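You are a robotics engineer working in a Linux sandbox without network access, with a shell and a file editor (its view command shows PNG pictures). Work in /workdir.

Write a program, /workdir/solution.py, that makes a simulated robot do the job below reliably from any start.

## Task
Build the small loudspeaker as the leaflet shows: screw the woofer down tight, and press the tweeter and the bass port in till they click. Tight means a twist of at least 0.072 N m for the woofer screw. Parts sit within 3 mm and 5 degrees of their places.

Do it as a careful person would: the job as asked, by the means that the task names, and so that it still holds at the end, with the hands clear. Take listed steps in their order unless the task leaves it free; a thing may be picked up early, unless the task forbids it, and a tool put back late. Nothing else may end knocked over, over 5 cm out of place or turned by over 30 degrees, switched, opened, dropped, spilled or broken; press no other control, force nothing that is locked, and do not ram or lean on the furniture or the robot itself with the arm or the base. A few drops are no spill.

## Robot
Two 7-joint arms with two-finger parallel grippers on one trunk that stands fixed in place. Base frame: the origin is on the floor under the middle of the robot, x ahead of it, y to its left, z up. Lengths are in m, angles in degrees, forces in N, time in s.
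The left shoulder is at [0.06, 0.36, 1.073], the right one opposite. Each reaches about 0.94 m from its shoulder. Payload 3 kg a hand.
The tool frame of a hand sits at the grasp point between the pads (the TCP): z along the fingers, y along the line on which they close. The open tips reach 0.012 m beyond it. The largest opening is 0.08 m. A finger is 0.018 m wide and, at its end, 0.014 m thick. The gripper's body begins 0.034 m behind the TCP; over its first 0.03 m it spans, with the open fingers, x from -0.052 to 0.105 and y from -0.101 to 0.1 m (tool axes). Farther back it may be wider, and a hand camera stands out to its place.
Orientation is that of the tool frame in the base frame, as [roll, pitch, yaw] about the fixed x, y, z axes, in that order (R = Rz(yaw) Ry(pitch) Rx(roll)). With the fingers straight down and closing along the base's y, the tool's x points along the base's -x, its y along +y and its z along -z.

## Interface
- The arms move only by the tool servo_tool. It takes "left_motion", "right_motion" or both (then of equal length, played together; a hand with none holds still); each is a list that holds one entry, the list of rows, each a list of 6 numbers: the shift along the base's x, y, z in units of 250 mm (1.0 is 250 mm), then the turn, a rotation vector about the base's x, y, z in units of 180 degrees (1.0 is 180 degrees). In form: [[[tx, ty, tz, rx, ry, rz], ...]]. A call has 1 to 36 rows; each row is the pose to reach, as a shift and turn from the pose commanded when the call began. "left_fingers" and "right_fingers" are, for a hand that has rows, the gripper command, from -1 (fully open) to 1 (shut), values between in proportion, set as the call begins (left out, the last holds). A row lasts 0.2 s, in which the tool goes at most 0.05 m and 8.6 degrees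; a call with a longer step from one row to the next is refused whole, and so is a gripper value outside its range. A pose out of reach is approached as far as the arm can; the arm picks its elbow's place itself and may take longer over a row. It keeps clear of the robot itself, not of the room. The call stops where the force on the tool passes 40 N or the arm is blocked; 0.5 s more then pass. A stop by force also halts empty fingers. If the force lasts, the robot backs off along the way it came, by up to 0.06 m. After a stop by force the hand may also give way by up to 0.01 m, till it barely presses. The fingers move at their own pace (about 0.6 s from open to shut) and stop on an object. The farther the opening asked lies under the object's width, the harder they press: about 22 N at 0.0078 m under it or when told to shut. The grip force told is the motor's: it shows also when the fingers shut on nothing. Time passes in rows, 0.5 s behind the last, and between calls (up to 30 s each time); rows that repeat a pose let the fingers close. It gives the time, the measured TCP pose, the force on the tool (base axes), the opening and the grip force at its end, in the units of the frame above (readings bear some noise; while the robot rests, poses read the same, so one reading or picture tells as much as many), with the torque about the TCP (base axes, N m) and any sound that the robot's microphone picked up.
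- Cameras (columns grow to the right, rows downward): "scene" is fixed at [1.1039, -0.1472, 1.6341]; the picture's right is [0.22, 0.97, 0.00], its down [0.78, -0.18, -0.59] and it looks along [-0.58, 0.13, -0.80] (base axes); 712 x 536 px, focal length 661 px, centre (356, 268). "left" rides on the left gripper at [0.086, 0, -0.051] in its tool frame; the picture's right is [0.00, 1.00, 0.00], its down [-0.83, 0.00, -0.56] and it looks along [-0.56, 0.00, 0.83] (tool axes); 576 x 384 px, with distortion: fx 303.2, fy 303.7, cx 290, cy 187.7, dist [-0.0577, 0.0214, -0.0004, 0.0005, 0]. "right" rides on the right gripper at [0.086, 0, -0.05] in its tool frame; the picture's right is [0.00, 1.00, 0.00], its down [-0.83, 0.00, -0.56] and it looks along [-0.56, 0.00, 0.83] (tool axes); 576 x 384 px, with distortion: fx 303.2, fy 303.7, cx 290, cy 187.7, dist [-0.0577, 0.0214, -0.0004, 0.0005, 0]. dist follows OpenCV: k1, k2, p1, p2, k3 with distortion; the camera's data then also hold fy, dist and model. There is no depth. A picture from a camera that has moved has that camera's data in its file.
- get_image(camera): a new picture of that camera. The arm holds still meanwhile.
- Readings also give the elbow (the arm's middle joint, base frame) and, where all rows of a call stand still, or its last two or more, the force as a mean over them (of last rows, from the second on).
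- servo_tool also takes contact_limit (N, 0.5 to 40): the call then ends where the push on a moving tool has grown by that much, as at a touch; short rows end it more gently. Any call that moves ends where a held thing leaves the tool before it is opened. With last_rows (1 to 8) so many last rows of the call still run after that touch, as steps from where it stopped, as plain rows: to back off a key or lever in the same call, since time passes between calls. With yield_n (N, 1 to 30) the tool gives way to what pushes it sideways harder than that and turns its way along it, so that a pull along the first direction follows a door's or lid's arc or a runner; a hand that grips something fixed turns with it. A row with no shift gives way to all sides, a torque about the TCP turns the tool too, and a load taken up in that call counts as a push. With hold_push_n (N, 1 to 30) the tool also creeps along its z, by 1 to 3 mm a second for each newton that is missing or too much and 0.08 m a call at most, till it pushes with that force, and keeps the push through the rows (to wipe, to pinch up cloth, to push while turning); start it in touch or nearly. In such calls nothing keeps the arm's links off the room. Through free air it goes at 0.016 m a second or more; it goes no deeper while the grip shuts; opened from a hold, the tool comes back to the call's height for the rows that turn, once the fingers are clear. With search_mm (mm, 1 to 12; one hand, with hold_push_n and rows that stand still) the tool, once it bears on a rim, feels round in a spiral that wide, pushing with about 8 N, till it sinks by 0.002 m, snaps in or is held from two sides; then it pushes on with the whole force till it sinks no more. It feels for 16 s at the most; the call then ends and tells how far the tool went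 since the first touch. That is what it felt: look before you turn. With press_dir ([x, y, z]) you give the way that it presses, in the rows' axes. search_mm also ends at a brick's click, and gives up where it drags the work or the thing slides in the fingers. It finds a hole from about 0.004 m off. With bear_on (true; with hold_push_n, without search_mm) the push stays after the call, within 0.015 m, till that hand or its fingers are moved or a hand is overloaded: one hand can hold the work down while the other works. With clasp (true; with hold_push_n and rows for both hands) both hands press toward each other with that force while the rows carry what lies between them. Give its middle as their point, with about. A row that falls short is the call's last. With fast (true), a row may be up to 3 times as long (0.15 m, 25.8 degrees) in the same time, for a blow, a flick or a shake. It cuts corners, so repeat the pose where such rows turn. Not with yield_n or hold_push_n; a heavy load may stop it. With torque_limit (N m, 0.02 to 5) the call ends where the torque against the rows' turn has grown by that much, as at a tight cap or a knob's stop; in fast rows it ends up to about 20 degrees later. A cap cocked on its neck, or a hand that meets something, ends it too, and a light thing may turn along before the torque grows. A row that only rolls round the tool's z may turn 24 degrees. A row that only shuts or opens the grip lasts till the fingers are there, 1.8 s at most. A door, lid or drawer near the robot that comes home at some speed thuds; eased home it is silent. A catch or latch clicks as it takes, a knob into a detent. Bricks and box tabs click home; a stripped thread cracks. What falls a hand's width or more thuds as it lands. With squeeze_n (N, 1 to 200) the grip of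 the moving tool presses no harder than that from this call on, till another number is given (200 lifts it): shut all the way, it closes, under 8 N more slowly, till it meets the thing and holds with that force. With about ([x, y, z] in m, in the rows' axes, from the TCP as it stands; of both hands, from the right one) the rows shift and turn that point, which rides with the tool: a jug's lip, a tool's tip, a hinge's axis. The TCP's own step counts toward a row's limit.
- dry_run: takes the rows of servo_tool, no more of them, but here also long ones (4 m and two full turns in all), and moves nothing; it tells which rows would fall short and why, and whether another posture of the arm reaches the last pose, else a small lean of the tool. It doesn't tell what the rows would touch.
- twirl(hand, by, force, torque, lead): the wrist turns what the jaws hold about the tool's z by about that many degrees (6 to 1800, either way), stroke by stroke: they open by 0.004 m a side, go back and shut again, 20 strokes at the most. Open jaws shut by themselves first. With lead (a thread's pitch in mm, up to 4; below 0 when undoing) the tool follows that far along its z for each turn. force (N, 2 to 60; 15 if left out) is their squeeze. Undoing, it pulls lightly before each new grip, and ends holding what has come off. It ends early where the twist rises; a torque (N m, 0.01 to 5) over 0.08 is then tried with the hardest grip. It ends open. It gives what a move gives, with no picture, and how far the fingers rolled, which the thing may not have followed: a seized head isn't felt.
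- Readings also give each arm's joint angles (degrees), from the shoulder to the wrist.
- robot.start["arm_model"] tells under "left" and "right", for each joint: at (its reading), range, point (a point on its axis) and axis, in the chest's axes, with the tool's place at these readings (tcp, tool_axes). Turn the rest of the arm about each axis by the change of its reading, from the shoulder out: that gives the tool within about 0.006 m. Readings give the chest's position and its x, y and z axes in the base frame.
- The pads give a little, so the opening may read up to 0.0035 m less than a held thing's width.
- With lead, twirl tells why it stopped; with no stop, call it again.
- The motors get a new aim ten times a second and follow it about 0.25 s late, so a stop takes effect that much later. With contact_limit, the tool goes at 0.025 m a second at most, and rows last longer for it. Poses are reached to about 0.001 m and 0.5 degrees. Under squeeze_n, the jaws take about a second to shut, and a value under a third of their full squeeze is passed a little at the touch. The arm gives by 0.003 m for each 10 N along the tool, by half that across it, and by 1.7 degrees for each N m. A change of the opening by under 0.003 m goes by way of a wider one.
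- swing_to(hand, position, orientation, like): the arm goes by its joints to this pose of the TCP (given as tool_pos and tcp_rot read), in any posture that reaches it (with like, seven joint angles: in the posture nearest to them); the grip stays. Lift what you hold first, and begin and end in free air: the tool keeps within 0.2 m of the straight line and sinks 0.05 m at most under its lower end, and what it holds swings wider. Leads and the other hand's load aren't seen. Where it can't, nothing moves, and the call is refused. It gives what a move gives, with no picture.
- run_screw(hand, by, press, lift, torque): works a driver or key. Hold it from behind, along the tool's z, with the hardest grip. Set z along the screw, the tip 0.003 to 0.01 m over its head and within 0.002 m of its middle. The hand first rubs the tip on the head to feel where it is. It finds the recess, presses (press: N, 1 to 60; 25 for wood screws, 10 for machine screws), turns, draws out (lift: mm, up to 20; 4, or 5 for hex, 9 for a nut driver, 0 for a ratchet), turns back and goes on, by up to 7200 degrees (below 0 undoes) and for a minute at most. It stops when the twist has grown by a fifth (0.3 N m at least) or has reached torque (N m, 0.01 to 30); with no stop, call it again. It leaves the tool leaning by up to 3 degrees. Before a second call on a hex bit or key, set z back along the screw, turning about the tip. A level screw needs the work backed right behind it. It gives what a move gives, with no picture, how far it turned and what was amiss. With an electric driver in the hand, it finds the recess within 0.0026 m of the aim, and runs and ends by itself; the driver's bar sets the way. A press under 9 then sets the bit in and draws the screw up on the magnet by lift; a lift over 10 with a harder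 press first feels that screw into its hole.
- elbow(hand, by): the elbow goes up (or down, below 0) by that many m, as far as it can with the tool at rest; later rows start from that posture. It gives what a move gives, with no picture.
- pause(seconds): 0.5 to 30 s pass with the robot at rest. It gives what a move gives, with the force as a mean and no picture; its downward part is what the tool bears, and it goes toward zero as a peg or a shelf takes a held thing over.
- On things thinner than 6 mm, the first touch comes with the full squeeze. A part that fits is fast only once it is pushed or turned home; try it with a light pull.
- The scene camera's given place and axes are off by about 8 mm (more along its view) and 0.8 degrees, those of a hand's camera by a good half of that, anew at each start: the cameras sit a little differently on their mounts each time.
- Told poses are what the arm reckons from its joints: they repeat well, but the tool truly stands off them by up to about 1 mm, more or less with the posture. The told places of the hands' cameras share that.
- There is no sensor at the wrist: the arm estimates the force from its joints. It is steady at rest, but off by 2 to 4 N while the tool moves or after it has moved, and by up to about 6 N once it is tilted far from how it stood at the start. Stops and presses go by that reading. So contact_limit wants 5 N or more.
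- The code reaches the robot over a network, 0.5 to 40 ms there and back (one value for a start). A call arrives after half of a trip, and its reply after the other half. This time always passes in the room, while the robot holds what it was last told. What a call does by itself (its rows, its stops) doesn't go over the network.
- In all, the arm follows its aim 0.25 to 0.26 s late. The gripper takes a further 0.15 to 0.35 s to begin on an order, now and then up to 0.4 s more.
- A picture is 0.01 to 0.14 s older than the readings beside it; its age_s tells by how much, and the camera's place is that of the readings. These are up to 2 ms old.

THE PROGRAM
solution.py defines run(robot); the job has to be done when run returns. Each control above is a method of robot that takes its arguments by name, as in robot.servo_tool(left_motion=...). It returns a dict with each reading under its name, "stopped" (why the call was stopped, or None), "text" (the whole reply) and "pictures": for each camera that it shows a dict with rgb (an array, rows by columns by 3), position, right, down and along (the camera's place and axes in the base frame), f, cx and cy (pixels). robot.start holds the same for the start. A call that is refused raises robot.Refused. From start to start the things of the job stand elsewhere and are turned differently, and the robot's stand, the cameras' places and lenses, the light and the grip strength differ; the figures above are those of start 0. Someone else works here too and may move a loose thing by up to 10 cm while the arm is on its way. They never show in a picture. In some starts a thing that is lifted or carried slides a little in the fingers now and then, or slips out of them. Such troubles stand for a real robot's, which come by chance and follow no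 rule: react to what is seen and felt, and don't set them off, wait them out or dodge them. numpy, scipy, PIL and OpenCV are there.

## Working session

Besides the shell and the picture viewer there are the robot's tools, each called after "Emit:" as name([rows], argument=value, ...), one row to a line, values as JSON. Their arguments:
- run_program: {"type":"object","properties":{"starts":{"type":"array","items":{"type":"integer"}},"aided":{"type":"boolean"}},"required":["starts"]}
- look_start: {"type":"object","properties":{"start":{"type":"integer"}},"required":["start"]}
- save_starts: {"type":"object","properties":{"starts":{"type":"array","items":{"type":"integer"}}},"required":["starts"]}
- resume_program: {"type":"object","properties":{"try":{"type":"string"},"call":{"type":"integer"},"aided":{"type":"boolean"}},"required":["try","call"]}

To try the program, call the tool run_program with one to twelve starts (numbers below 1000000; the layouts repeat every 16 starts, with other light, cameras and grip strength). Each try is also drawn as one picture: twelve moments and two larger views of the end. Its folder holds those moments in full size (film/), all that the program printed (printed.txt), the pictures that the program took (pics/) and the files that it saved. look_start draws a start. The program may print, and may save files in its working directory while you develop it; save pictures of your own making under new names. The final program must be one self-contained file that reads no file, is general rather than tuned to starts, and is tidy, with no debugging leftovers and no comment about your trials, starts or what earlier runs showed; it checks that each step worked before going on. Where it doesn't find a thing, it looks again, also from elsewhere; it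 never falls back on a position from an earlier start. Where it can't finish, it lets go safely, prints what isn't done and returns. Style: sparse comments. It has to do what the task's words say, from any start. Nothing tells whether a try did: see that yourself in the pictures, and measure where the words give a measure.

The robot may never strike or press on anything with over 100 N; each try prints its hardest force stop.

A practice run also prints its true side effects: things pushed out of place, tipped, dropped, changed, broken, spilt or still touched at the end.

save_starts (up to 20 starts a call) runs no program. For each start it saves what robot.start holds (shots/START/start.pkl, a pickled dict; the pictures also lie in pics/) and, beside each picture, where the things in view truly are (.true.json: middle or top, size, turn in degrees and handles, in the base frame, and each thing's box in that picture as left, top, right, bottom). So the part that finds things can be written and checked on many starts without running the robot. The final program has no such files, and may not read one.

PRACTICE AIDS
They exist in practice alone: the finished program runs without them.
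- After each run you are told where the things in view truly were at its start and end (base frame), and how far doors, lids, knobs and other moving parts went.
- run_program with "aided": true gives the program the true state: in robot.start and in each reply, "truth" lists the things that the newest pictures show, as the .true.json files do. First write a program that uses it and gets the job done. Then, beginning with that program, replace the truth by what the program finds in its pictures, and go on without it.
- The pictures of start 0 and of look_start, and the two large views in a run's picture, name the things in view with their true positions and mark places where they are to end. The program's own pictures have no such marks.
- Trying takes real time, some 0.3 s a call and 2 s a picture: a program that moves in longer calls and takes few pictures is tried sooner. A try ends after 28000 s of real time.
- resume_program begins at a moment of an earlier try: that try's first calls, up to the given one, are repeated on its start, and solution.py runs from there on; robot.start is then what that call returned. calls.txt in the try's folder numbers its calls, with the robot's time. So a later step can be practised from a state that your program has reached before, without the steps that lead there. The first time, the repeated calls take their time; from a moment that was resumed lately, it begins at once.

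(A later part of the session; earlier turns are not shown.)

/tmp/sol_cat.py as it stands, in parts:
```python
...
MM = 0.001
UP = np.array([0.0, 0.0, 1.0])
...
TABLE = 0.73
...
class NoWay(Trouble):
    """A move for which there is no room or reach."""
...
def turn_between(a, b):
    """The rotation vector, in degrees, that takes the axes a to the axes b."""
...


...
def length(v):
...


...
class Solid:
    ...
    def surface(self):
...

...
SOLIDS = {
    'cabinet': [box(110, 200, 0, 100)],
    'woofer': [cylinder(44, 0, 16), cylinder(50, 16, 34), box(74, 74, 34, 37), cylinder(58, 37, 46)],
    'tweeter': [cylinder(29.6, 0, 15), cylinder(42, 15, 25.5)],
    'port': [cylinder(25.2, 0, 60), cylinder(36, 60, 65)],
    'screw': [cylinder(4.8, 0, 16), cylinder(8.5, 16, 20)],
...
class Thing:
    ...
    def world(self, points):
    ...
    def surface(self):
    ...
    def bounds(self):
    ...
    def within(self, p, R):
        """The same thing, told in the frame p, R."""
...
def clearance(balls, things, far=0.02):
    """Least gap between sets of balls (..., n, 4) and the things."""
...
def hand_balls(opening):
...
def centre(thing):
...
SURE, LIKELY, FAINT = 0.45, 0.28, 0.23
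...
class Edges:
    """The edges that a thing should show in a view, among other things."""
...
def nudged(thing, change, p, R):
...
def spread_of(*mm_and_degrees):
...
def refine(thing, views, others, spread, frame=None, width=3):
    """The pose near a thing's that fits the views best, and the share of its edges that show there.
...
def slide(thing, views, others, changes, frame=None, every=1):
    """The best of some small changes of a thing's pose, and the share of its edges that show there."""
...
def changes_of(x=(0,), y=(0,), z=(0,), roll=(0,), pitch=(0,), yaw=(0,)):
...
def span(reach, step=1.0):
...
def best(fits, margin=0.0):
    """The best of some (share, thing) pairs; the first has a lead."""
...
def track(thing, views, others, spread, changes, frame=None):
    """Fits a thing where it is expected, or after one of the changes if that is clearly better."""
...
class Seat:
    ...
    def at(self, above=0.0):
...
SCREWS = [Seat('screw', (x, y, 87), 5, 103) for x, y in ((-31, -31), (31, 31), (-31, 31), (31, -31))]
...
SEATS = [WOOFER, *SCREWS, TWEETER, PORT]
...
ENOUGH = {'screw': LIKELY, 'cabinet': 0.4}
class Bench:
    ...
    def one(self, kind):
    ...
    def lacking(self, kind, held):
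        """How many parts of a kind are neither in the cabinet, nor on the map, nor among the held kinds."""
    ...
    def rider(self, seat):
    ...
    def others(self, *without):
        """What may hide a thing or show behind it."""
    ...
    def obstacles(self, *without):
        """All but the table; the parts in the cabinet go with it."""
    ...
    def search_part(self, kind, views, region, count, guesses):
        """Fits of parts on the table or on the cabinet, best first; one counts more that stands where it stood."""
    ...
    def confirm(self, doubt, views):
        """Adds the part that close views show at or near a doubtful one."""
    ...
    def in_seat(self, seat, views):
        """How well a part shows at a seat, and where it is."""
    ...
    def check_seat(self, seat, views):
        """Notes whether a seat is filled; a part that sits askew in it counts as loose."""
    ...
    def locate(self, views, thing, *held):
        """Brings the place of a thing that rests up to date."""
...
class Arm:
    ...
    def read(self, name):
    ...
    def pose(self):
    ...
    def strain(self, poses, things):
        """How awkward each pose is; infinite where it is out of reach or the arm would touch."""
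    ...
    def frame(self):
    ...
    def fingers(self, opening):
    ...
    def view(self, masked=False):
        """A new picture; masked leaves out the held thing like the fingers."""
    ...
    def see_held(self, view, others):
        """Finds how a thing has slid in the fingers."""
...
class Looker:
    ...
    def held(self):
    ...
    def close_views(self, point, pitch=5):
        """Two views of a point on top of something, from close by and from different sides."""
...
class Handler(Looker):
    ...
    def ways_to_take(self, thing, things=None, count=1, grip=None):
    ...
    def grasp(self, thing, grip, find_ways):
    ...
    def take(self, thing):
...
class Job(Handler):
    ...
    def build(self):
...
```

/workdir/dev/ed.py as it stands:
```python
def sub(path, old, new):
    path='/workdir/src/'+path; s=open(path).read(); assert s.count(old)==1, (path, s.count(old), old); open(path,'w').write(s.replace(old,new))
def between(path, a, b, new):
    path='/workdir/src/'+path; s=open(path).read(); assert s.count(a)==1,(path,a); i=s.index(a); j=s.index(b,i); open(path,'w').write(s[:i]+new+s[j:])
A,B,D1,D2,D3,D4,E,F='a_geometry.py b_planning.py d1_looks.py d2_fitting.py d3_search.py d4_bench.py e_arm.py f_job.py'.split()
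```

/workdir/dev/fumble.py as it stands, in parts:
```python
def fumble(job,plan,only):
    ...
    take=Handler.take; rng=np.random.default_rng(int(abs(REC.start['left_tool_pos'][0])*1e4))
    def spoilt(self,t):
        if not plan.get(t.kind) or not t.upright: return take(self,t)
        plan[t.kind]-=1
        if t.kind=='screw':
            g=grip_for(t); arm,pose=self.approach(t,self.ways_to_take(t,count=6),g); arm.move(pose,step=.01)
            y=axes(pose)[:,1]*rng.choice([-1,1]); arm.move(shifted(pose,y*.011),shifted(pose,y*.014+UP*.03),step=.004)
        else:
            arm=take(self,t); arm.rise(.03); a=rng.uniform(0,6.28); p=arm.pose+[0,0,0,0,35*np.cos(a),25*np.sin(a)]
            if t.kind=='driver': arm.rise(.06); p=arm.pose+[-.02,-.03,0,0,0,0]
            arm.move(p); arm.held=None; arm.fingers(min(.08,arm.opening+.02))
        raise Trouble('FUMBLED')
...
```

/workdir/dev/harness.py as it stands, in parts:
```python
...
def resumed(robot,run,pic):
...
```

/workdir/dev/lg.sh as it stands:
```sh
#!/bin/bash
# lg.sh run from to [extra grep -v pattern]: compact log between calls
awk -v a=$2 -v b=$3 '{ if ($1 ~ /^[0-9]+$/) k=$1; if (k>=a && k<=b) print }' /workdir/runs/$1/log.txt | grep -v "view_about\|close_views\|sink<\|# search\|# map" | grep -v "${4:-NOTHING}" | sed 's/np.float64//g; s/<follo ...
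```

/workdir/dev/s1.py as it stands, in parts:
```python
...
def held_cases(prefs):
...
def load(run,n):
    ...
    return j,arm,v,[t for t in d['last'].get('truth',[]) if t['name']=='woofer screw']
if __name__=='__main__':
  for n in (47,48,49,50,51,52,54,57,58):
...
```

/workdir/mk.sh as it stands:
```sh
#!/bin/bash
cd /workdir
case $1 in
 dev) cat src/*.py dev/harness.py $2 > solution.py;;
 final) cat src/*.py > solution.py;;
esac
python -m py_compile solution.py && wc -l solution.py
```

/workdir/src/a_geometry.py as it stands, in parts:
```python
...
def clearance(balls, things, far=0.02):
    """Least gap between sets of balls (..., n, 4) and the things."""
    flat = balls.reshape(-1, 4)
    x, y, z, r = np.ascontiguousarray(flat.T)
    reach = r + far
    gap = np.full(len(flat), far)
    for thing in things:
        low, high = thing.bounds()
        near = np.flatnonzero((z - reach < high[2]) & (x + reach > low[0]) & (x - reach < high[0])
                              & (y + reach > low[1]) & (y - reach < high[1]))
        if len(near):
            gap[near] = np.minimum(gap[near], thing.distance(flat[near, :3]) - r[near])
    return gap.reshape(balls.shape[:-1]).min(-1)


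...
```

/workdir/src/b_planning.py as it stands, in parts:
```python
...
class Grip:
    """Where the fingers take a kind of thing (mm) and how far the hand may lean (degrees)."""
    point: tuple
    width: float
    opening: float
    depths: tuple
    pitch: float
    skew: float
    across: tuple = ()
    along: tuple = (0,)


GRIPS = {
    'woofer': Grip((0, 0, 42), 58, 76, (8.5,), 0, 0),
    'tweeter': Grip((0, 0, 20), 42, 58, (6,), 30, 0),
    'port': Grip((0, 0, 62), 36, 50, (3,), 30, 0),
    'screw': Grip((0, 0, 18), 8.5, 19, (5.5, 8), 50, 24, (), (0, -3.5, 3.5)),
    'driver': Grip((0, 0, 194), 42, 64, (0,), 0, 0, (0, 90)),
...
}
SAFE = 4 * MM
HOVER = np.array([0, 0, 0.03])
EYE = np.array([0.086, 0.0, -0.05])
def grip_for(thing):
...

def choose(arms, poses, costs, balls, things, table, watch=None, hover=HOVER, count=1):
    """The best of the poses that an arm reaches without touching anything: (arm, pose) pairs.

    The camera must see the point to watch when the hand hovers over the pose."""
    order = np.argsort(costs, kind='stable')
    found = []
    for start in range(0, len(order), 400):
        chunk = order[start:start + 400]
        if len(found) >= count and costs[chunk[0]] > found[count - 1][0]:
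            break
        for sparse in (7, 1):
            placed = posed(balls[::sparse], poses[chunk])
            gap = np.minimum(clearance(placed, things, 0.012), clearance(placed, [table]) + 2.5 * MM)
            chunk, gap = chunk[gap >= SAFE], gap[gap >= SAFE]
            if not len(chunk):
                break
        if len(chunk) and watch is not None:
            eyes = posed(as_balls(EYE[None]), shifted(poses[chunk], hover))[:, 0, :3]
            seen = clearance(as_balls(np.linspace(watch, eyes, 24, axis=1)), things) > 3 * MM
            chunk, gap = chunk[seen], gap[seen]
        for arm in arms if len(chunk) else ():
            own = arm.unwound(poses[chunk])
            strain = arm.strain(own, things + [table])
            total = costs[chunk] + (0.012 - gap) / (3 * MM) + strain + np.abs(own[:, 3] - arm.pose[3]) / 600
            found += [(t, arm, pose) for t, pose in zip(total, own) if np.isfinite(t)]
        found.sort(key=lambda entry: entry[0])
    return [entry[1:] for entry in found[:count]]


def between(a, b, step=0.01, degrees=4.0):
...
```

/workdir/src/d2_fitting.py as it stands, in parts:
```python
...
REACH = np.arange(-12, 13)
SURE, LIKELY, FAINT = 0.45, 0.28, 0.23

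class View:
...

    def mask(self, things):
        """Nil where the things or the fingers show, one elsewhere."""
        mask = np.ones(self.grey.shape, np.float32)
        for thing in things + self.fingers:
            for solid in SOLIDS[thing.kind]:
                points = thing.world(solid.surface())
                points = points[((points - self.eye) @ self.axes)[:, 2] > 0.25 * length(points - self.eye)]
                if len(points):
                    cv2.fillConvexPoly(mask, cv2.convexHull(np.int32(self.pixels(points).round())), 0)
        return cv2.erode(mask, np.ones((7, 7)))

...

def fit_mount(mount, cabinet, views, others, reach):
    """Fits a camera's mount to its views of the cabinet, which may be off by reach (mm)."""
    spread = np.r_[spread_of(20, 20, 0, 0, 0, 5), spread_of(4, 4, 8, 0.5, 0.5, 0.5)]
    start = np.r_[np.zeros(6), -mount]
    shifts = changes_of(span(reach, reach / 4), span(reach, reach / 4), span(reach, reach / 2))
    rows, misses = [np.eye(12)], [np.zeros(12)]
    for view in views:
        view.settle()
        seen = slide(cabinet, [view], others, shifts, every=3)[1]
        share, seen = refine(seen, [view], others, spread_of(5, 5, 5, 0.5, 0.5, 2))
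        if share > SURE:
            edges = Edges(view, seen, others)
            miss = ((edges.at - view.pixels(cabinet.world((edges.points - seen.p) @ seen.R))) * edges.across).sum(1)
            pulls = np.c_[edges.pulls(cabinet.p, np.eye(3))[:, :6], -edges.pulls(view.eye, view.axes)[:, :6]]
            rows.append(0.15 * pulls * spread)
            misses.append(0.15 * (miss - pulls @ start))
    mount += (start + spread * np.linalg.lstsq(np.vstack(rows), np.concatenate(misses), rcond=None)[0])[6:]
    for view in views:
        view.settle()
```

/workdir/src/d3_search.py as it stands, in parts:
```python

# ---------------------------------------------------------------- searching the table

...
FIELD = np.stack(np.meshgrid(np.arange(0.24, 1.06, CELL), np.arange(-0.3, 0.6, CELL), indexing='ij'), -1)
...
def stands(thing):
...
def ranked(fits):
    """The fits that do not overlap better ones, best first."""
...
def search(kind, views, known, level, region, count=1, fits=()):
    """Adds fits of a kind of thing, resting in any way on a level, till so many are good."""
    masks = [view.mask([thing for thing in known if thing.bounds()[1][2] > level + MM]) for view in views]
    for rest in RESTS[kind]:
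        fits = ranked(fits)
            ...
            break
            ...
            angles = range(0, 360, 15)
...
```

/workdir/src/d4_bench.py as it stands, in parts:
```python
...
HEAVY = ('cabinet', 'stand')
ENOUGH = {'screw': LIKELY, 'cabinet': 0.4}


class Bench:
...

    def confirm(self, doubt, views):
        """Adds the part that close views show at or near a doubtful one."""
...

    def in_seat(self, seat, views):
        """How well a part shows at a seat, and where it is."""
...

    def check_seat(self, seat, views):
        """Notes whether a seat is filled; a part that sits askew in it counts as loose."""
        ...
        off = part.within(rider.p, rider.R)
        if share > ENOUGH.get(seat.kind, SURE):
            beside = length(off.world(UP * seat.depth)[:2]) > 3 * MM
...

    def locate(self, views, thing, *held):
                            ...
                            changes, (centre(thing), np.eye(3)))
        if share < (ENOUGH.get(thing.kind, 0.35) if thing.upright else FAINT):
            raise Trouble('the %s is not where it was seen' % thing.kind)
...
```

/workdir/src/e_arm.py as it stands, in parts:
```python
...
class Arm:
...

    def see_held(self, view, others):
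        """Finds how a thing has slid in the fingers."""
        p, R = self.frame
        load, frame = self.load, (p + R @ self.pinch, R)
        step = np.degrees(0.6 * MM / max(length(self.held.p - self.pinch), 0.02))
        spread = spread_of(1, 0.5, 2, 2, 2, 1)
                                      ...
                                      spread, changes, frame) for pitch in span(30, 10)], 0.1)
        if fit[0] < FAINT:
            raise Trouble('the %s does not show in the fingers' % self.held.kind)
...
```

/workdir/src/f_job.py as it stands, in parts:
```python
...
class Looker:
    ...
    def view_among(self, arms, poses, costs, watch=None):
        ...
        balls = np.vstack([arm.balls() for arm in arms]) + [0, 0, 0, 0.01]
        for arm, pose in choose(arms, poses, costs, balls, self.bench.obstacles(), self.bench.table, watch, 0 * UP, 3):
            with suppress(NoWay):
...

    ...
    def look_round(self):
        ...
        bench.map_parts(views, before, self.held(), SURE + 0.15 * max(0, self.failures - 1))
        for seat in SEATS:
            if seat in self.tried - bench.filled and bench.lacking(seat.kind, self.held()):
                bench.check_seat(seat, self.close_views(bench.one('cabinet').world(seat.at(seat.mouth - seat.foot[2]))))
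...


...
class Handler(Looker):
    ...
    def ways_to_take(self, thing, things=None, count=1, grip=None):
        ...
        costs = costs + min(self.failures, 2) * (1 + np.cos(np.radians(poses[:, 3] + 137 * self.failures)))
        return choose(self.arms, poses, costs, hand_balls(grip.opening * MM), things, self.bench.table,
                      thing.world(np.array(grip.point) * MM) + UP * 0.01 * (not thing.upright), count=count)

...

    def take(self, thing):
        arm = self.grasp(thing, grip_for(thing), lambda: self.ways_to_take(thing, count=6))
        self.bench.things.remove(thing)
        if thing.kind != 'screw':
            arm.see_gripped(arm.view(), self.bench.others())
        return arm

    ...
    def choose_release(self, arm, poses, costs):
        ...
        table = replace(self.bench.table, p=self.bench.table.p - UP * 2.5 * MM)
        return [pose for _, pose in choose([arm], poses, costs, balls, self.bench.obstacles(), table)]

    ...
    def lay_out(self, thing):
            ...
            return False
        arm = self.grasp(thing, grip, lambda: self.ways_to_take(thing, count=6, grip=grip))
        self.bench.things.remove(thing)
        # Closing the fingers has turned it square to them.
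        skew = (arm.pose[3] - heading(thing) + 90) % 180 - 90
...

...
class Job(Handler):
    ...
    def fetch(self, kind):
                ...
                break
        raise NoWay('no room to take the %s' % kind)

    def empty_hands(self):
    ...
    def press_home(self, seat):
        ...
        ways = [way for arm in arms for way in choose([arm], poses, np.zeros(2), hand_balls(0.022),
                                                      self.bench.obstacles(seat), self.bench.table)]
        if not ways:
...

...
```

```bash
cd /workdir/dev; cat > s4.py <<'EOF'
from s1 import *
import time,os
def cands(self,view,others):
    p,R=self.frame; load,frame=self.load,(p+R@self.pinch,R); out=[]
    for pitch in S.span(90,6):
        c=S.nudged(load,S.spread_of(0,0,0,0,pitch,0),*frame)
        for rolls in ((0,),S.span(12,3)):
            if len(rolls)==1 and pitch: continue
            c1=S.slide(c,[view],others,S.changes_of(y=S.span(.5,.5),z=S.span(3,.4),roll=rolls),frame)[1]
            s,f=S.refine(c1,[view],others,S.spread_of(.4,.4,.5,1,1,1),frame,2)
            out.append((s,len(S.Edges(view,f,others)),*(S.turn_between(load.R,f.R)@R)[:2],(f.world([0,0,.018])-load.world([0,0,.018]))@R[:,2]*1000,f.tilt))
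    s,f=S.refine(load,[view],others,S.spread_of(.4,.4,.5,1,1,1),frame,2)
    out.append((s,len(S.Edges(view,f,others)),*(S.turn_between(load.R,f.R)@R)[:2],(f.world([0,0,.018])-load.world([0,0,.018]))@R[:,2]*1000,f.tilt))
    return np.array(out)
if __name__=='__main__':
  rows=[]
  for run,n in held_cases(['036','037','038','039','04','05']):
    try: j,arm,v,T=load(run,n)
    except Exception as e: continue
    if not T or not arm.held or arm.held.kind!='screw': continue
    L=arm.load; t=min(T,key=lambda t:S.length(np.array(t['centre'])-L.p))
    try: j.bench.locate([v],j.bench.one('cabinet'),arm.load)
    except S.Trouble: pass
    rows.append((run,n,arm.pose[4],arm.pose[5],t.get('tilt',0),L.tilt,cands(arm,v,j.bench.others())))
  pickle.dump(rows,open(sys.argv[1],'wb'))
EOF
time python s4.py /tmp/c0.pkl; cat > s5.py <<'EOF'
import pickle,numpy as np,itertools,sys
rows=[r for r in pickle.load(open(sys.argv[1],'rb')) if not (r[0]=='038_start9' and r[1]>55)]
def ev(K,PEN,CAP,ZP,show=False):
    E=[]
    for run,n,pitch,roll,tt,pt,c in rows:
        sc=c[:,0]*(c[:,1]+10)/(c[:,1]+10+K)*(110+K)/110-np.minimum(PEN*np.hypot(c[:,2],c[:,3]),CAP)-ZP*np.abs(c[:,4]); i=sc.argmax(); E.append(abs(c[i,5]-tt))
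        if show and E[-1]>3.5: print(run,n,'p%.0f r%.0f true %d est %.0f  share %.2f n %d | prior %.2f n %d'%(pitch,roll,tt,c[i,5],c[i,0],c[i,1],c[-1,0],c[-1,1]),c[i,2:5].round(1))
    E=np.array(E); return np.minimum(E,12).mean(),(E>5).sum()
res=sorted((ev(*a),a) for a in itertools.product((0,50,150,1000),(.003,.006,.01,.016),(.04,.07,.1,.14),(0,.01,.02)))
for r in res[:6]: print(r)
print(len(rows),[r for r in res if r[1]==(0,.003,.07,0)]); ev(*res[0][1],True)
EOF
python s5.py /tmp/c0.pkl
```

```text
((np.float64(2.2837534018389776), np.int64(9)), (0, 0.006, 0.1, 0))
((np.float64(2.325301925096208), np.int64(9)), (0, 0.006, 0.1, 0.01))
((np.float64(2.328392205526922), np.int64(9)), (0, 0.006, 0.14, 0.01))
((np.float64(2.3288881694490673), np.int64(9)), (0, 0.006, 0.14, 0))
((np.float64(2.338680667202257), np.int64(10)), (0, 0.006, 0.1, 0.02))
((np.float64(2.377470557323836), np.int64(12)), (50, 0.006, 0.1, 0))
110 [((np.float64(2.7853488808100932), np.int64(19)), (0, 0.003, 0.07, 0))]
038_start0 30 p46 r15 true 9 est 0  share 0.51 n 76 | prior 0.41 n 78 [-0.   0.2  1.1]
038_start9 40 p45 r-12 true 7 est 0  share 0.47 n 69 | prior 0.47 n 69 [ 0.   0.  -0.3]
038_start9 53 p44 r-15 true 11 est 7  share 0.49 n 75 | prior 0.29 n 75 [ 3.  -6.  -2.5]
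038_start9 54 p60 r-21 true 21 est 6  share 0.51 n 79 | prior 0.41 n 80 [-6.   6.1  1.4]
038_start9 55 p60 r-30 true 25 est 0  share 0.46 n 85 | prior 0.46 n 85 [ 0.  -0.1  0.3]
039_start5 33 p35 r-2 true 4 est 0  share 0.49 n 93 | prior 0.49 n 93 [-0.2 -0.2  0.1]
039_start5 41 p-10 r0 true 3 est 7  share 0.53 n 106 | prior 0.47 n 109 [ 3.1 -5.7 -0.6]
045_start1 72 p5 r16 true 5 est 1  share 0.57 n 95 | prior 0.57 n 95 [ 0.5  0.4 -0.4]
045_start13 93 p51 r0 true 4 est 0  share 0.59 n 75 | prior 0.58 n 77 [-0.  -0.1 -0.7]
051_start1 30 p5 r7 true 4 est 0  share 0.51 n 87 | prior 0.51 n 87 [-0.6 -0.1  0. ]
051_start1 31 p5 r6 true 6 est 1  share 0.47 n 86 | prior 0.47 n 86 [-0.9  0.2 -0.5]
051_start1 33 p6 r3 true 4 est 0  share 0.47 n 86 | prior 0.47 n 86 [ 0.1 -0.2  0.3]
051_start1 49 p5 r11 true 5 est 0  share 0.57 n 75 | prior 0.57 n 75 [-0.1  0.1 -0.3]
051_start1 60 p5 r10 true 18 est 14  share 0.47 n 102 | prior 0.20 n 89 [12.9  5.5  4.1]
051_start1 71 p31 r16 true 32 est 25  share 0.45 n 89 | prior 0.26 n 89 [12.5 23.8 -1.8]
051_start1 72 p31 r14 true 37 est 0  share 0.41 n 87 | prior 0.41 n 87 [ 0.1  0.  -0.1]
051_start1 73 p31 r14 true 46 est 0  share 0.31 n 85 | prior 0.30 n 84 [ 0.2 -0.1  0.7]
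051_start14 29 p15 r-0 true 2 est 6  share 0.41 n 86 | prior 0.35 n 103 [ 5.8 -0.1 -0.2]
051_start14 30 p15 r5 true 4 est 0  share 0.44 n 86 | prior 0.44 n 86 [-0.1 -0.2 -0.3]
051_start14 31 p15 r5 true 4 est 8  share 0.53 n 84 | prior 0.45 n 84 [-6.  -5.5  0.1]
051_start14 32 p15 r5 true 4 est 0  share 0.46 n 69 | prior 0.46 n 69 [ 0.1  0.1 -0.2]
051_start14 51 p-19 r3 true 25 est 30  share 0.68 n 104 | prior 0.42 n 104 [ -0.5 -29.7  -0.4]
051_start14 55 p-19 r6 true 43 est 47  share 0.58 n 97 | prior 0.33 n 103 [ -6.2 -47.4  -0.2]
051_start14 58 p-19 r-2 true 85 est 36  share 0.52 n 69 | prior 0.36 n 70 [ -3.1 -36.    2.8]
051_start9 43 p5 r-1 true 1 est 5  share 0.62 n 109 | prior 0.57 n 109 [-0.1 -5.3 -0.4]
real	1m13.738s
user	1m13.622s
sys	0m0.244s
```

```bash
cd /workdir/dev; cat > e_tmp.py <<'EOF'
from ed import *
between(E,'    def see_held(self, view, others):','        if fit[0] < FAINT:','''    def see_held(self, view, others):
        """Finds how a thing has slid or tipped in the fingers."""
        p, R = self.frame
        fit = (refit_screw if self.held.kind == 'screw' else refit)(self.load, [view], others, (p + R @ self.pinch, R))
''')
sub(D2,'''def fit_mount(''','''def pitched(thing, angle, frame):
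    return nudged(thing, spread_of(0, 0, 0, 0, angle, 0), *frame)


def refit(thing, views, others, frame):
    """Fits a held thing anew; frame is the tool's, moved to where the pads pinch it."""
    step = np.degrees(0.6 * MM / max(length(thing.p - frame[0]), 0.02))
    spread = spread_of(1, 0.5, 2, 2, 2, 1)
    changes = changes_of(z=range(-2, 6), roll=span(4 * step, step), pitch=span(max(6 * step, 4), step))
    fit = track(thing, views, others, spread, changes, frame)
    if fit[0] > (SURE if thing.kind == 'driver' else 0.55):
        return fit
    changes = changes_of(x=span(4.5, 1.5), z=np.arange(-3, 13, 1.5), pitch=span(5, 2 * step))
    return best([fit] + [track(pitched(thing, angle, frame), views, others, spread, changes, frame)
                         for angle in span(30, 10)], 0.1)


def refit_screw(screw, views, others, frame):
    """A screw has few edges, so every tilt is tried; it counts less the farther it is from the last."""
    shifts = dict(y=span(0.5, 0.5), z=np.arange(-3, 6, 0.4))
    starts = [screw, slide(screw, views, others, changes_of(**shifts), frame)[1]] + [
        slide(pitched(screw, angle, frame), views, others, changes_of(roll=span(12, 3), **shifts), frame)[1]
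        for angle in span(90, 6)]
    fits = [refine(start, views, others, spread_of(0.4, 0.4, 0.5, 1, 1, 1), frame, 2) for start in starts]
    return max(fits, key=lambda fit: fit[0] - min(0.006 * length(turn_between(screw.R, fit[1].R)), 0.1)
               - 0.01 * length(fit[1].within(screw.p, screw.R).p) / MM)


def fit_mount(''')
sub(B,"""    pitch: float
    skew: float
    across: tuple = ()
    along: tuple = (0,)
""","""    pitch: float
    across: tuple = ()
    along: tuple = (0,)
    skew: float = 0
""")
import re
s=open('/workdir/src/'+B).read()
s=s.replace("(5.5, 8), 50, 24, (), (0, -3.5, 3.5))","(5.5, 8), 50, 0, (), (0, -3.5, 3.5))")
s=re.sub(r"(Grip\(\(0, [\d.]+, \d+\), [\d.]+, \d+, \([^)]*\), \d+), 0",r"\1",s)
s=s.replace("SAFE = 4 * MM\n","# A last resort, since a screw that is gripped askew shifts in the fingers.\nSKEW_GRIP = replace(GRIPS['screw'], skew=24)\nSAFE = 4 * MM\n")
open('/workdir/src/'+B,'w').write(s)
sub(B,'''def choose(arms, poses, costs, balls, things, table, watch=None, hover=HOVER, count=1):
    """The best of the poses that an arm reaches without touching anything: (arm, pose) pairs.

    The camera must see the point to watch when the hand hovers over the pose."""''','''def choose(arms, poses, costs, balls, things, grounds, watch=None, hover=HOVER, count=1):
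    """The best of the poses that an arm reaches without touching anything: (arm, pose) pairs.

    The hand may come closer to the grounds. The camera must see the point to watch from where it hovers."""''')
sub(B,"clearance(placed, [table]) + 2.5 * MM","clearance(placed, grounds) + 2.5 * MM")
sub(B,"things) > 3 * MM\n            chunk, gap = chunk[seen]","things + grounds) > 3 * MM\n            chunk, gap = chunk[seen]")
sub(B,"arm.strain(own, things + [table])","arm.strain(own, things + grounds)")
sub(F,"self.bench.obstacles(), self.bench.table, watch, 0 * UP, 3)","self.bench.obstacles(), [self.bench.table], watch, 0 * UP, 3)")
sub(F,"self.bench.obstacles(), table)]","self.bench.obstacles(), [table])]")
sub(F,"self.bench.obstacles(seat), self.bench.table)]","self.bench.obstacles(seat), [self.bench.table])]")
sub(F,'''        return choose(self.arms, poses, costs, hand_balls(grip.opening * MM), things, self.bench.table,
                      thing.world(np.array(grip.point) * MM) + UP * 0.01 * (not thing.upright), count=count)''','''        grounds = [other for other in things if other.kind in ('cabinet', 'woofer') and thing.p[2] > TABLE + 0.08]
        return choose(self.arms, poses, costs, hand_balls(grip.opening * MM), [t for t in things if t not in grounds],
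                      grounds + [self.bench.table], thing.world(np.array(grip.point) * MM) + UP * 0.01 * (not thing.upright),
                      count=count)''')
sub(F,'''    def take(self, thing):
        arm = self.grasp(thing, grip_for(thing), lambda: self.ways_to_take(thing, count=6))
''','''    def take(self, thing, grip=None):
        grip = grip or grip_for(thing)
        arm = self.grasp(thing, grip, lambda: self.ways_to_take(thing, count=6, grip=grip))
''')
sub(F,'''        arm = self.grasp(thing, grip, lambda: self.ways_to_take(thing, count=6, grip=grip))
        self.bench.things.remove(thing)
        # Closing''','''        arm = self.take(thing, grip)
        # Closing''')
sub(F,"        if thing.kind != 'screw':\n            arm.see_gripped","        if thing.kind != 'screw' and grip.width:\n            arm.see_gripped")
sub(F,'''                break
        raise NoWay('no room to take the %s' % kind)''','''                break
        for thing in things:
            if kind == 'screw' and thing.upright and self.ways_to_take(thing, grip=SKEW_GRIP):
                return self.take(thing, SKEW_GRIP)
        raise NoWay('no room to take the %s' % kind)''')
sub(D4,'''    def check_seat(self, seat, views):''','''    def check_seat(self, seat, views):''')
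sub(D4,"if share > ENOUGH.get(seat.kind, SURE):","if share > (0.36 if seat in SCREWS and len(views) > 1 else SURE):")
EOF
python e_tmp.py; grep -n "Grip(" ../src/b_planning.py; cd ..; sed -i 's/def spoilt(self,t):/def spoilt(self,t,g=None):/; s/or not t.upright: return take(self,t)/or not t.upright: return take(self,t,g)/' dev/fumble.py; grep -n "^2[0-9][0-9] pic\|^1[67][0-9] pic" runs/051_start1/log.txt runs/047_start14/log.txt | cut -d: -f1,3 | tail -9
```

```text
19:    'woofer': Grip((0, 0, 42), 58, 76, (8.5,), 0),
20:    'tweeter': Grip((0, 0, 20), 42, 58, (6,), 30),
21:    'port': Grip((0, 0, 62), 36, 50, (3,), 30),
22:    'screw': Grip((0, 0, 18), 8.5, 19, (5.5, 8), 50, (), (0, -3.5, 3.5)),
23:    'driver': Grip((0, 0, 194), 42, 64, (0,), 0, (0, 90)),
24:    'cabinet': Grip((0, 89.7, 94), 20.5, 30, (3,), 20, (0,)),
27:    'woofer': Grip((0, 0, 42), 58, 76, (8.5, 10), 50, (0,), (0, -3, 3)),
28:    'tweeter': Grip((0, 0, 20), 42, 58, (4, 7), 50, (0,), (0, -3, 3)),
29:    'port': Grip((0, 0, 62), 36, 50, (3, 6), 50, (0,), (0, -3, 3)),
30:    'screw': Grip((0, 0, 18), 8.5, 19, (9, 10), 30, (0,), (0, -2.5, 2.5, -5, 5)),
31:    'driver': Grip((0, 0, 175), 42, 64, (0,), 45, (0,)),
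34:    'woofer': Grip((0, 0, 8), 44, 62, (4,), 50),
35:    'tweeter': Grip((0, 0, 5), 29.6, 46, (6,), 50),
36:    'port': Grip((0, 0, 8), 25.2, 42, (3,), 50),
37:    'screw': Grip((0, 0, 4), 4.8, 16, (6,), 50),
41:    'woofer': Grip((0, 0, 30), 0, 80, (4, 12), 50, (), (0, -10, 10)),
42:    'tweeter': Grip((0, 0, 16), 0, 64, (2, 6), 50),
43:    'port': Grip((0, 0, 31), 0, 80, (2, 8), 50, (), (0, -14, 14)),
44:    'screw': Grip((0, 0, 12), 0, 32, (9, 10.5), 40, (), (0, -3, 3, -6, 6)),
runs/051_start1/log.txt:266 pic 68 left view_about<survey<look_round
runs/051_start1/log.txt:268 pic 69 left view_about<survey<look_round
runs/051_start1/log.txt:270 pic 70 left view_about<survey<look_round
runs/051_start1/log.txt:274 pic 71 right aim<gauge_beside<fit
runs/051_start1/log.txt:281 pic 72 right aim<insert<fit
runs/051_start1/log.txt:288 pic 73 right still_upright<insert<fit
runs/051_start1/log.txt:291 pic 74 right fit
runs/047_start14/log.txt:161 pic 50 right aim<insert<fit
runs/047_start14/log.txt:170 pic 51 right fit
```

```bash
cd /workdir; cat > dev/res.py <<'EOF'

def run(robot):
    import glob
    t=robot.start['t']; run,pic=next((r,p) for r,p in CASES if abs(pickle.load(open('/workdir/runs/%s/p%03d.pkl'%(r,p),'rb'))['last']['t']-t)<.6)
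    job=resumed(robot,run,pic); job.mapped=False; job.failures=1
    for a in job.arms: a.yaw=a.pose[3]
    steps=Job.steps; Job.steps=lambda s:[x for x in steps(s) if any(w in x[0] for w in ONLY)]
    job.build(); print('calls',REC.k,'t',job.readings['t'])
EOF
(cat dev/res.py; echo "CASES=[('051_start14',59),('051_start1',74),('047_start14',51)]; ONLY=['screws in']; STOP_AFTER=3") > /tmp/t.py; ./mk.sh dev /tmp/t.py
```

```text
2039 solution.py
```

Emit:
resume_program(try="051_start14", call=266, aided=true)

```text
start 14: the program ran to its end; ended at 618 s after 97 calls; force stops 0; side effects: none; picture: runs/052_start14/film.png
truly, at the start (base frame, m): loudspeaker cabinet middle [0.556, -0.029, 0.78], turned 4.0 degrees; woofer middle [0.43, -0.102, 0.753], turned -7.0 degrees; woofer screw middle [0.823, 0.057, 0.74], turned 76.0 degrees; woofer screw middle [0.478, 0.179, 0.74], turned 78.0 degrees; woofer screw middle [0.458, 0.038, 0.74], turned 48.0 degrees; woofer screw middle [0.653, -0.137, 0.74], turned 107.0 degrees; tweeter middle [0.425, 0.127, 0.742], turned 35.0 degrees; bass port middle [0.582, 0.125, 0.762], turned -133.0 degrees; loudspeaker leaflet middle [0.592, 0.331, 0.863], turned 6.0 degrees; electric cross screwdriver middle [0.72, 0.115, 0.889], turned -4.0 degrees; way bar (green end pushed in: it drives in; red: o middle [0.72, 0.111, 0.838], slid to 0.005 (shut -0.005, open 0.005); electric cross screwdriver shaft middle [0.72, 0.116, 0.785], turned to -0.0 degrees (shut 0.0, open 360.0); yellow screwdriver block middle [0.72, 0.116, 0.765], turned -4.0 degrees; cross screwdriver middle [0.753, -0.081, 0.745], turned 2.0 degrees; woofer screw block middle [0.715, -0.027, 0.742], turned 0.0 degrees; power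 valve middle [0.899, 0.068, 0.804], turned -75.0 degrees
truly, at the end (base frame, m): loudspeaker cabinet middle [0.554, -0.032, 0.78], turned 4.0 degrees; woofer middle [0.554, -0.032, 0.819], turned 4.0 degrees; woofer screw middle [0.583, 0.002, 0.832], turned 157.0 degrees; woofer screw middle [0.521, -0.003, 0.832], turned -88.0 degrees; woofer screw middle [0.526, -0.065, 0.832], turned 77.0 degrees; woofer screw middle [0.588, -0.06, 0.832], turned 149.0 degrees; tweeter middle [0.425, 0.127, 0.742], turned 35.0 degrees; bass port middle [0.582, 0.125, 0.762], turned -133.0 degrees
truly, parts that move: way bar (green end pushed in: it drives in; red: o slides from -5 (shut) to 5 (open) mm: 5 at the start, 5 to 5 on the way, 5 at the end; electric cross screwdriver shaft turns from 0 (shut) to 360 (open) degrees: -0 at the start, -0 to -0 on the way, -0 at the end
Setback: Trouble('the fingers missed the screw') call 43 pic 15 ['fit', 'fetch', 'take', 'grasp']
The loudspeaker is built.
calls 96 t 617.7
```

Emit:
resume_program(try="051_start1", call=291, aided=true)

```text
start 1: the program ran to its end; ended at 745 s after 113 calls; force stops 0; side effects: none; picture: runs/053_start1/film.png
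truly, at the start (base frame, m): loudspeaker cabinet middle [0.555, -0.012, 0.78], turned 0.0 degrees; woofer middle [0.42, 0.03, 0.753], turned -175.0 degrees; woofer screw middle [0.341, -0.01, 0.74], turned -177.0 degrees; woofer screw middle [0.631, 0.127, 0.74], turned -6.0 degrees; woofer screw middle [0.843, -0.062, 0.74], turned 62.0 degrees; woofer screw middle [0.719, -0.137, 0.74], turned -67.0 degrees; tweeter middle [0.52, 0.165, 0.742], turned -166.0 degrees; bass port middle [0.384, -0.053, 0.762], turned -177.0 degrees; loudspeaker leaflet middle [0.633, 0.342, 0.863], turned 4.0 degrees; electric cross screwdriver middle [0.722, 0.127, 0.889], turned -9.0 degrees; way bar (green end pushed in: it drives in; red: o middle [0.721, 0.123, 0.838], slid to 0.005 (shut -0.005, open 0.005); electric cross screwdriver shaft middle [0.722, 0.128, 0.785], turned to -0.0 degrees (shut 0.0, open 360.0); yellow screwdriver block middle [0.722, 0.128, 0.765], turned -9.0 degrees; cross screwdriver middle [0.74, -0.1, 0.745], turned 0.0 degrees; woofer screw block middle [0.715, -0.027, 0.742], turned 0.0 degrees; driver valve middle [0.899, -0.092, 0.786], turned -115.0 degrees
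truly, at the end (base frame, m): loudspeaker cabinet middle [0.556, -0.012, 0.78], turned 1.0 degrees; woofer middle [0.556, -0.012, 0.819], turned -179.0 degrees; woofer screw middle [0.525, 0.019, 0.832], turned 32.0 degrees; woofer screw middle [0.425, 0.023, 0.733], turned -137.0 degrees; woofer screw middle [0.587, 0.02, 0.832], turned -71.0 degrees; woofer screw middle [0.588, -0.042, 0.832], turned 144.0 degrees; tweeter middle [0.52, 0.165, 0.742], turned -166.0 degrees; bass port middle [0.384, -0.053, 0.762], turned -177.0 degrees
truly, parts that move: way bar (green end pushed in: it drives in; red: o slides from -5 (shut) to 5 (open) mm: 5 at the start, 5 to 5 on the way, 5 at the end; electric cross screwdriver shaft turns from 0 (shut) to 360 (open) degrees: -0 at the start, -0 to -0 on the way, -0 at the end
Setback: Trouble('the cabinet is not where it was seen') call 54 pic 17 ['fit', 'gauge_beside', 'aim', 'locate']
Setback: Trouble('the cabinet is not where it was seen') call 78 pic 27 ['fit', 'gauge_beside', 'aim', 'locate']
Setback: Trouble('the screw is not where it was seen') call 107 pic 37 ['empty_hands', 'set_down', 'put_down', 'locate']
Not done: put the screws in.
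calls 110 t 745.4
```

```bash
cd /workdir; for r in 052_start14 053_start1; do echo == $r; grep "   # " runs/$r/log.txt | sed 's/np.float64//g; s/# map.*doubts/doubts/' | cut -c1-220 | head -24; done
```

```text
== 052_start14
   # search port 9 [((0.76), [582.0, 125.0, 730.0], 0)]
   # search tweeter 9 [((0.79), [425.0, 127.0, 730.0], 0)]
   # search screw 9 [((0.36), [838.0, -83.0, 732.0], 81), ((0.27), [544.0, 36.0, 832.0], 81), ((0.27), [554.0, -104.0, 832.0], 81), ((0.17), [650.0, -67.0, 730.0], 0), ((0.23), [355.0, 114.0, 732.0], 81), ((0.22), [546.0
   doubts [((0.36), 'screw', [838.0, -83.0, 732.0], 81), ((0.27), 'screw', [544.0, 36.0, 832.0], 81), ((0.27), 'screw', [554.0, -104.0, 832.0], 81), ((0.23), 'screw', [355.0, 114.0, 732.0], 81), ((0.22), 'screw', [546.0,
   # in_seat 0.33 screw err [ 3.6  2.5 -5.8] yaw 39.6 tilt 11.9/81 off [ 1.5  2.  -1.6] -0.7
   # search screw 2 [((0.23), [550.0, 45.0, 832.0], 81), ((0.22), [543.0, 45.0, 848.0], 173), ((0.18), [566.0, 14.0, 830.0], 0), ((0.12), [562.0, 40.0, 830.0], 0)]
   # locate 0.28 screw err [-20.7  35.   -2.1] yaw -28.2 tilt 81.0/81
   # locate 0.28 screw err [-20.   34.   -2.1] yaw -18.0 tilt 81.0/81
   # SETBACK Trouble('the fingers missed the screw') 
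   # search port 9 [((0.89), [582.0, 125.0, 730.0], 0)]
   # search tweeter 9 [((0.88), [425.0, 127.0, 730.0], 0)]
   # search screw 9 [((0.34), [580.0, 2.0, 830.0], 0), ((0.33), [555.0, 46.0, 832.0], 81), ((0.29), [658.0, 2.0, 732.0], 81), ((0.29), [765.0, 2.0, 732.0], 81), ((0.27), [554.0, -108.0, 832.0], 81), ((0.26), [509.0, 65.0
   doubts [((0.34), 'screw', [580.0, 2.0, 830.0], 0), ((0.33), 'screw', [555.0, 46.0, 832.0], 81), ((0.29), 'screw', [658.0, 2.0, 732.0], 81), ((0.29), 'screw', [765.0, 2.0, 732.0], 81), ((0.27), 'screw', [554.0, -108.0,
   # in_seat 0.00 screw err [ 3.8  1.8 -5. ] yaw 40.2 tilt 0.0/81 off [ 0.  0. -1.] -0.0
   # search screw 2 [((0.43), [573.0, -8.0, 835.0], 81), ((0.13), [603.0, 1.0, 830.0], 0), ((0.11), [565.0, 9.0, 830.0], 0)]
   # locate 0.61 screw err [-1.2 -0.2  1. ] yaw 86.1 tilt 80.8/81
   # place (0, (-104.00000000000004), (0.002))
   # locate 0.85 cabinet err [ 0.3  1.8 -0. ] yaw 0.2 tilt 0.0/0
   # held 0.27 screw err [ 0.1  0.8 -0.7] yaw -76.7 tilt 0.1/1
   # held 0.27 screw err [ 0.3  0.9 -1. ] yaw -76.8 tilt 0.1/0
   # locate 0.87 cabinet err [ 0.2  1.9 -0. ] yaw 0.2 tilt 0.0/0
   # in_seat 0.65 screw err [ 0.2  0.8 -1.2] yaw 27.2 tilt 0.1/0 off [ 0.3 -0.2 -1.2] 0.0
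== 053_start1
   # search port 9 [((0.85), [383.0, -52.0, 730.0], 0)]
   # search tweeter 9 [((0.83), [519.0, 165.0, 730.0], 0)]
   # search screw 9 [((0.5), [521.0, -61.0, 832.0], 81), ((0.3), [508.0, -44.0, 830.0], 0), ((0.24), [335.0, 84.0, 730.0], 0), ((0.26), [766.0, 2.0, 732.0], 81), ((0.26), [545.0, -74.0, 832.0], 81), ((0.25), [515.0, 89.0
   doubts [((0.5), 'screw', [521.0, -61.0, 832.0], 81), ((0.3), 'screw', [508.0, -44.0, 830.0], 0), ((0.24), 'screw', [335.0, 84.0, 730.0], 0), ((0.26), 'screw', [766.0, 2.0, 732.0], 81), ((0.26), 'screw', [545.0, -74.0,
   # in_seat 0.20 screw err [10.7  9.3 -0.2] yaw -40.1 tilt 12.3/81 off [0.5 2.1 1. ] 0.0
   # search screw 2 [((0.35), [521.0, -61.0, 832.0], 81), ((0.19), [498.0, -55.0, 750.0], 180), ((0.11), [496.0, -43.0, 730.0], 0), ((0.11), [500.0, -59.0, 732.0], 81)]
   # locate 0.38 screw err [-0.3  0.1  0.9] yaw -87.3 tilt 81.0/81
   # locate 0.44 screw err [-0.1 -0.3  1.2] yaw -89.9 tilt 81.0/81
   # locate 0.32 screw err [1.  0.6 1.2] yaw -89.7 tilt 81.0/81
   # place (0, (104.00000000000001), (0.005))
   # locate raised Trouble('the cabinet is not where it was seen') last share 0.35
   # SETBACK Trouble('the cabinet is not where it was seen') 
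   # search port 9 [((0.85), [383.0, -53.0, 730.0], 0)]
   # search tweeter 9 [((0.87), [519.0, 165.0, 730.0], 0)]
   doubts []
   # place (0, (96.0), (0.005))
   # locate raised Trouble('the cabinet is not where it was seen') last share 0.37
   # SETBACK Trouble('the cabinet is not where it was seen') 
   # search port 9 [((0.84), [383.0, -53.0, 730.0], 0)]
   # search tweeter 9 [((0.84), [519.0, 165.0, 730.0], 0)]
   doubts []
   # locate raised Trouble('the screw is not where it was seen') last share 0.22
   # SETBACK Trouble('the screw is not where it was seen') 
```

```bash
cd /workdir; W=140 dev/lg.sh 053_start1 50 54; cd dev; python pv.py 053_start1 2 17::0.8 37::0.8
```

```text
50 r fingers<grasp<take [0.388,0.0469,0.7454] [179.9,-30.0,-47.8] w0.0078 q[30,41,28,118,-64,55,-26] 
51 r fingers<grasp<take [0.388,0.0469,0.7454] [179.9,-30.0,-47.8] w0.0078 q[30,41,28,118,-64,55,-26] 
   # place (0,(104.00000000000001),(0.005))
52 r move<aim<gauge_beside<fit [0.3879,0.0473,0.881] [179.9,-29.9,-47.8] w0.0078 q[24,22,36,124,-50,60,-39] 
53 r move<aim<gauge_beside<fit [0.5146,-0.0527,0.8657] [179.8,50.9,-75.5] w0.0078 q[-44,53,67,132,9,24,-101] 
54 pic 17 right aim<gauge_beside<fit
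   # locate raised Trouble('the cabinet is not where it was seen') last share 0.35
   # SETBACK Trouble('the cabinet is not where it was seen') 
```

View /tmp/o.png

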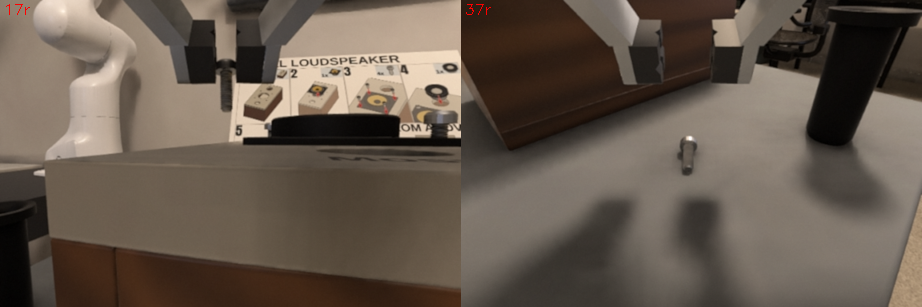

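```bash
cd /workdir/dev; cat > e_tmp.py <<'EOF'
from ed import *
sub(D2,'''    def mask(self, things):
        """Nil where the things or the fingers show, one elsewhere."""
        mask = np.ones(self.grey.shape, np.float32)
        for thing in things + self.fingers:
            for solid in SOLIDS[thing.kind]:
                points = thing.world(solid.surface())
                points = points[((points - self.eye) @ self.axes)[:, 2] > 0.25 * length(points - self.eye)]
                if len(points):
''','''    def mask(self, things, level=TABLE):
        """Nil where the fingers show, or parts of the things that rise above a level; one elsewhere."""
        mask = np.ones(self.grey.shape, np.float32)
        for thing in things + self.fingers:
            for solid in SOLIDS[thing.kind]:
                points = thing.world(solid.surface())
                points = points[((points - self.eye) @ self.axes)[:, 2] > 0.25 * length(points - self.eye)]
                if len(points) and points[:, 2].max() > level + 4 * MM:
''')
sub(D3,"masks = [view.mask([thing for thing in known if thing.bounds()[1][2] > level + MM]) for view in views]","masks = [view.mask(known, level) for view in views]")
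sub(D4,"ENOUGH = {'screw': LIKELY, 'cabinet': 0.4}\n","")
sub(D4,"(ENOUGH.get(thing.kind, 0.35) if thing.upright else FAINT)","(FAINT if not thing.upright else LIKELY if thing.kind in ('screw', 'cabinet') else FAIR)")
sub(D4,"(0.36 if seat in SCREWS","(FAIR if seat in SCREWS")
sub(D2,"SURE, LIKELY, FAINT = 0.45, 0.28, 0.23","SURE, FAIR, LIKELY, FAINT = 0.45, 0.35, 0.28, 0.23")
between(D4,'    def confirm(self, doubt, views):','    def in_seat(','''    def search_near(self, doubt, views):
        """The best fit, if any, that close views give at or near a doubtful part."""
        return self.search_part(doubt.kind, views, length(FIELD - centre(doubt)[:2]) < 0.02, 1, [])[:1]

''')
between(F,'        for seat in SEATS:\n            if seat in self.tried','# -------','''        self.clear_doubts()

    def clear_doubts(self):
        """Looks closely at seats that may be filled and at what may be a part; faint screws are taken only for want of better."""
        bench, fits = self.bench, []

        def adopt(least):
            for share, thing in ranked(fits):
                if share > least and bench.lacking(thing.kind, self.held()) and thing not in bench.things \\
                        and (share > FAIR or thing.kind == 'screw'):
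                    bench.things.append(thing)

        for seat in SEATS:
            if seat in self.tried - bench.filled and bench.lacking(seat.kind, self.held()):
                views = self.close_views(bench.one('cabinet').world(seat.at(seat.mouth - seat.foot[2])))
                bench.check_seat(seat, views)
                if views and seat not in bench.filled:
                    fits += bench.search_near(bench.rider(seat), views)
        while bench.doubts:
            adopt(FAIR)
            share, doubt = bench.doubts[0]
            if bench.lacking(doubt.kind, self.held()):
                views = self.close_views(np.r_[centre(doubt)[:2], doubt.bounds()[1][2]])
                fits += bench.search_near(doubt, views) if views else [(share - 0.05, doubt)] * stands(doubt)
            bench.doubts.pop(0)
        adopt(FAINT)


''')
EOF
python e_tmp.py; cd ..; grep -n "def ranked" -A8 src/d3_search.py; grep -n "0\.35" src/*.py
```

```text
127:def ranked(fits):
128-    """The fits that do not overlap better ones, best first."""
129-    fits = sorted(fits, key=lambda fit: -fit[0] - 0.06 * stands(fit[1]))
130-    centres = [centre(thing) for _, thing in fits]
131-    return [(share, thing) for i, (share, thing) in enumerate(fits)
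132-            if all(length(centres[i] - other) > LOOKS[thing.kind].radius for other in centres[:i])]
133-
134-
135-def search(kind, views, known, level, region, count=1, fits=()):
src/d2_fitting.py:6:SURE, FAIR, LIKELY, FAINT = 0.45, 0.35, 0.28, 0.23
```

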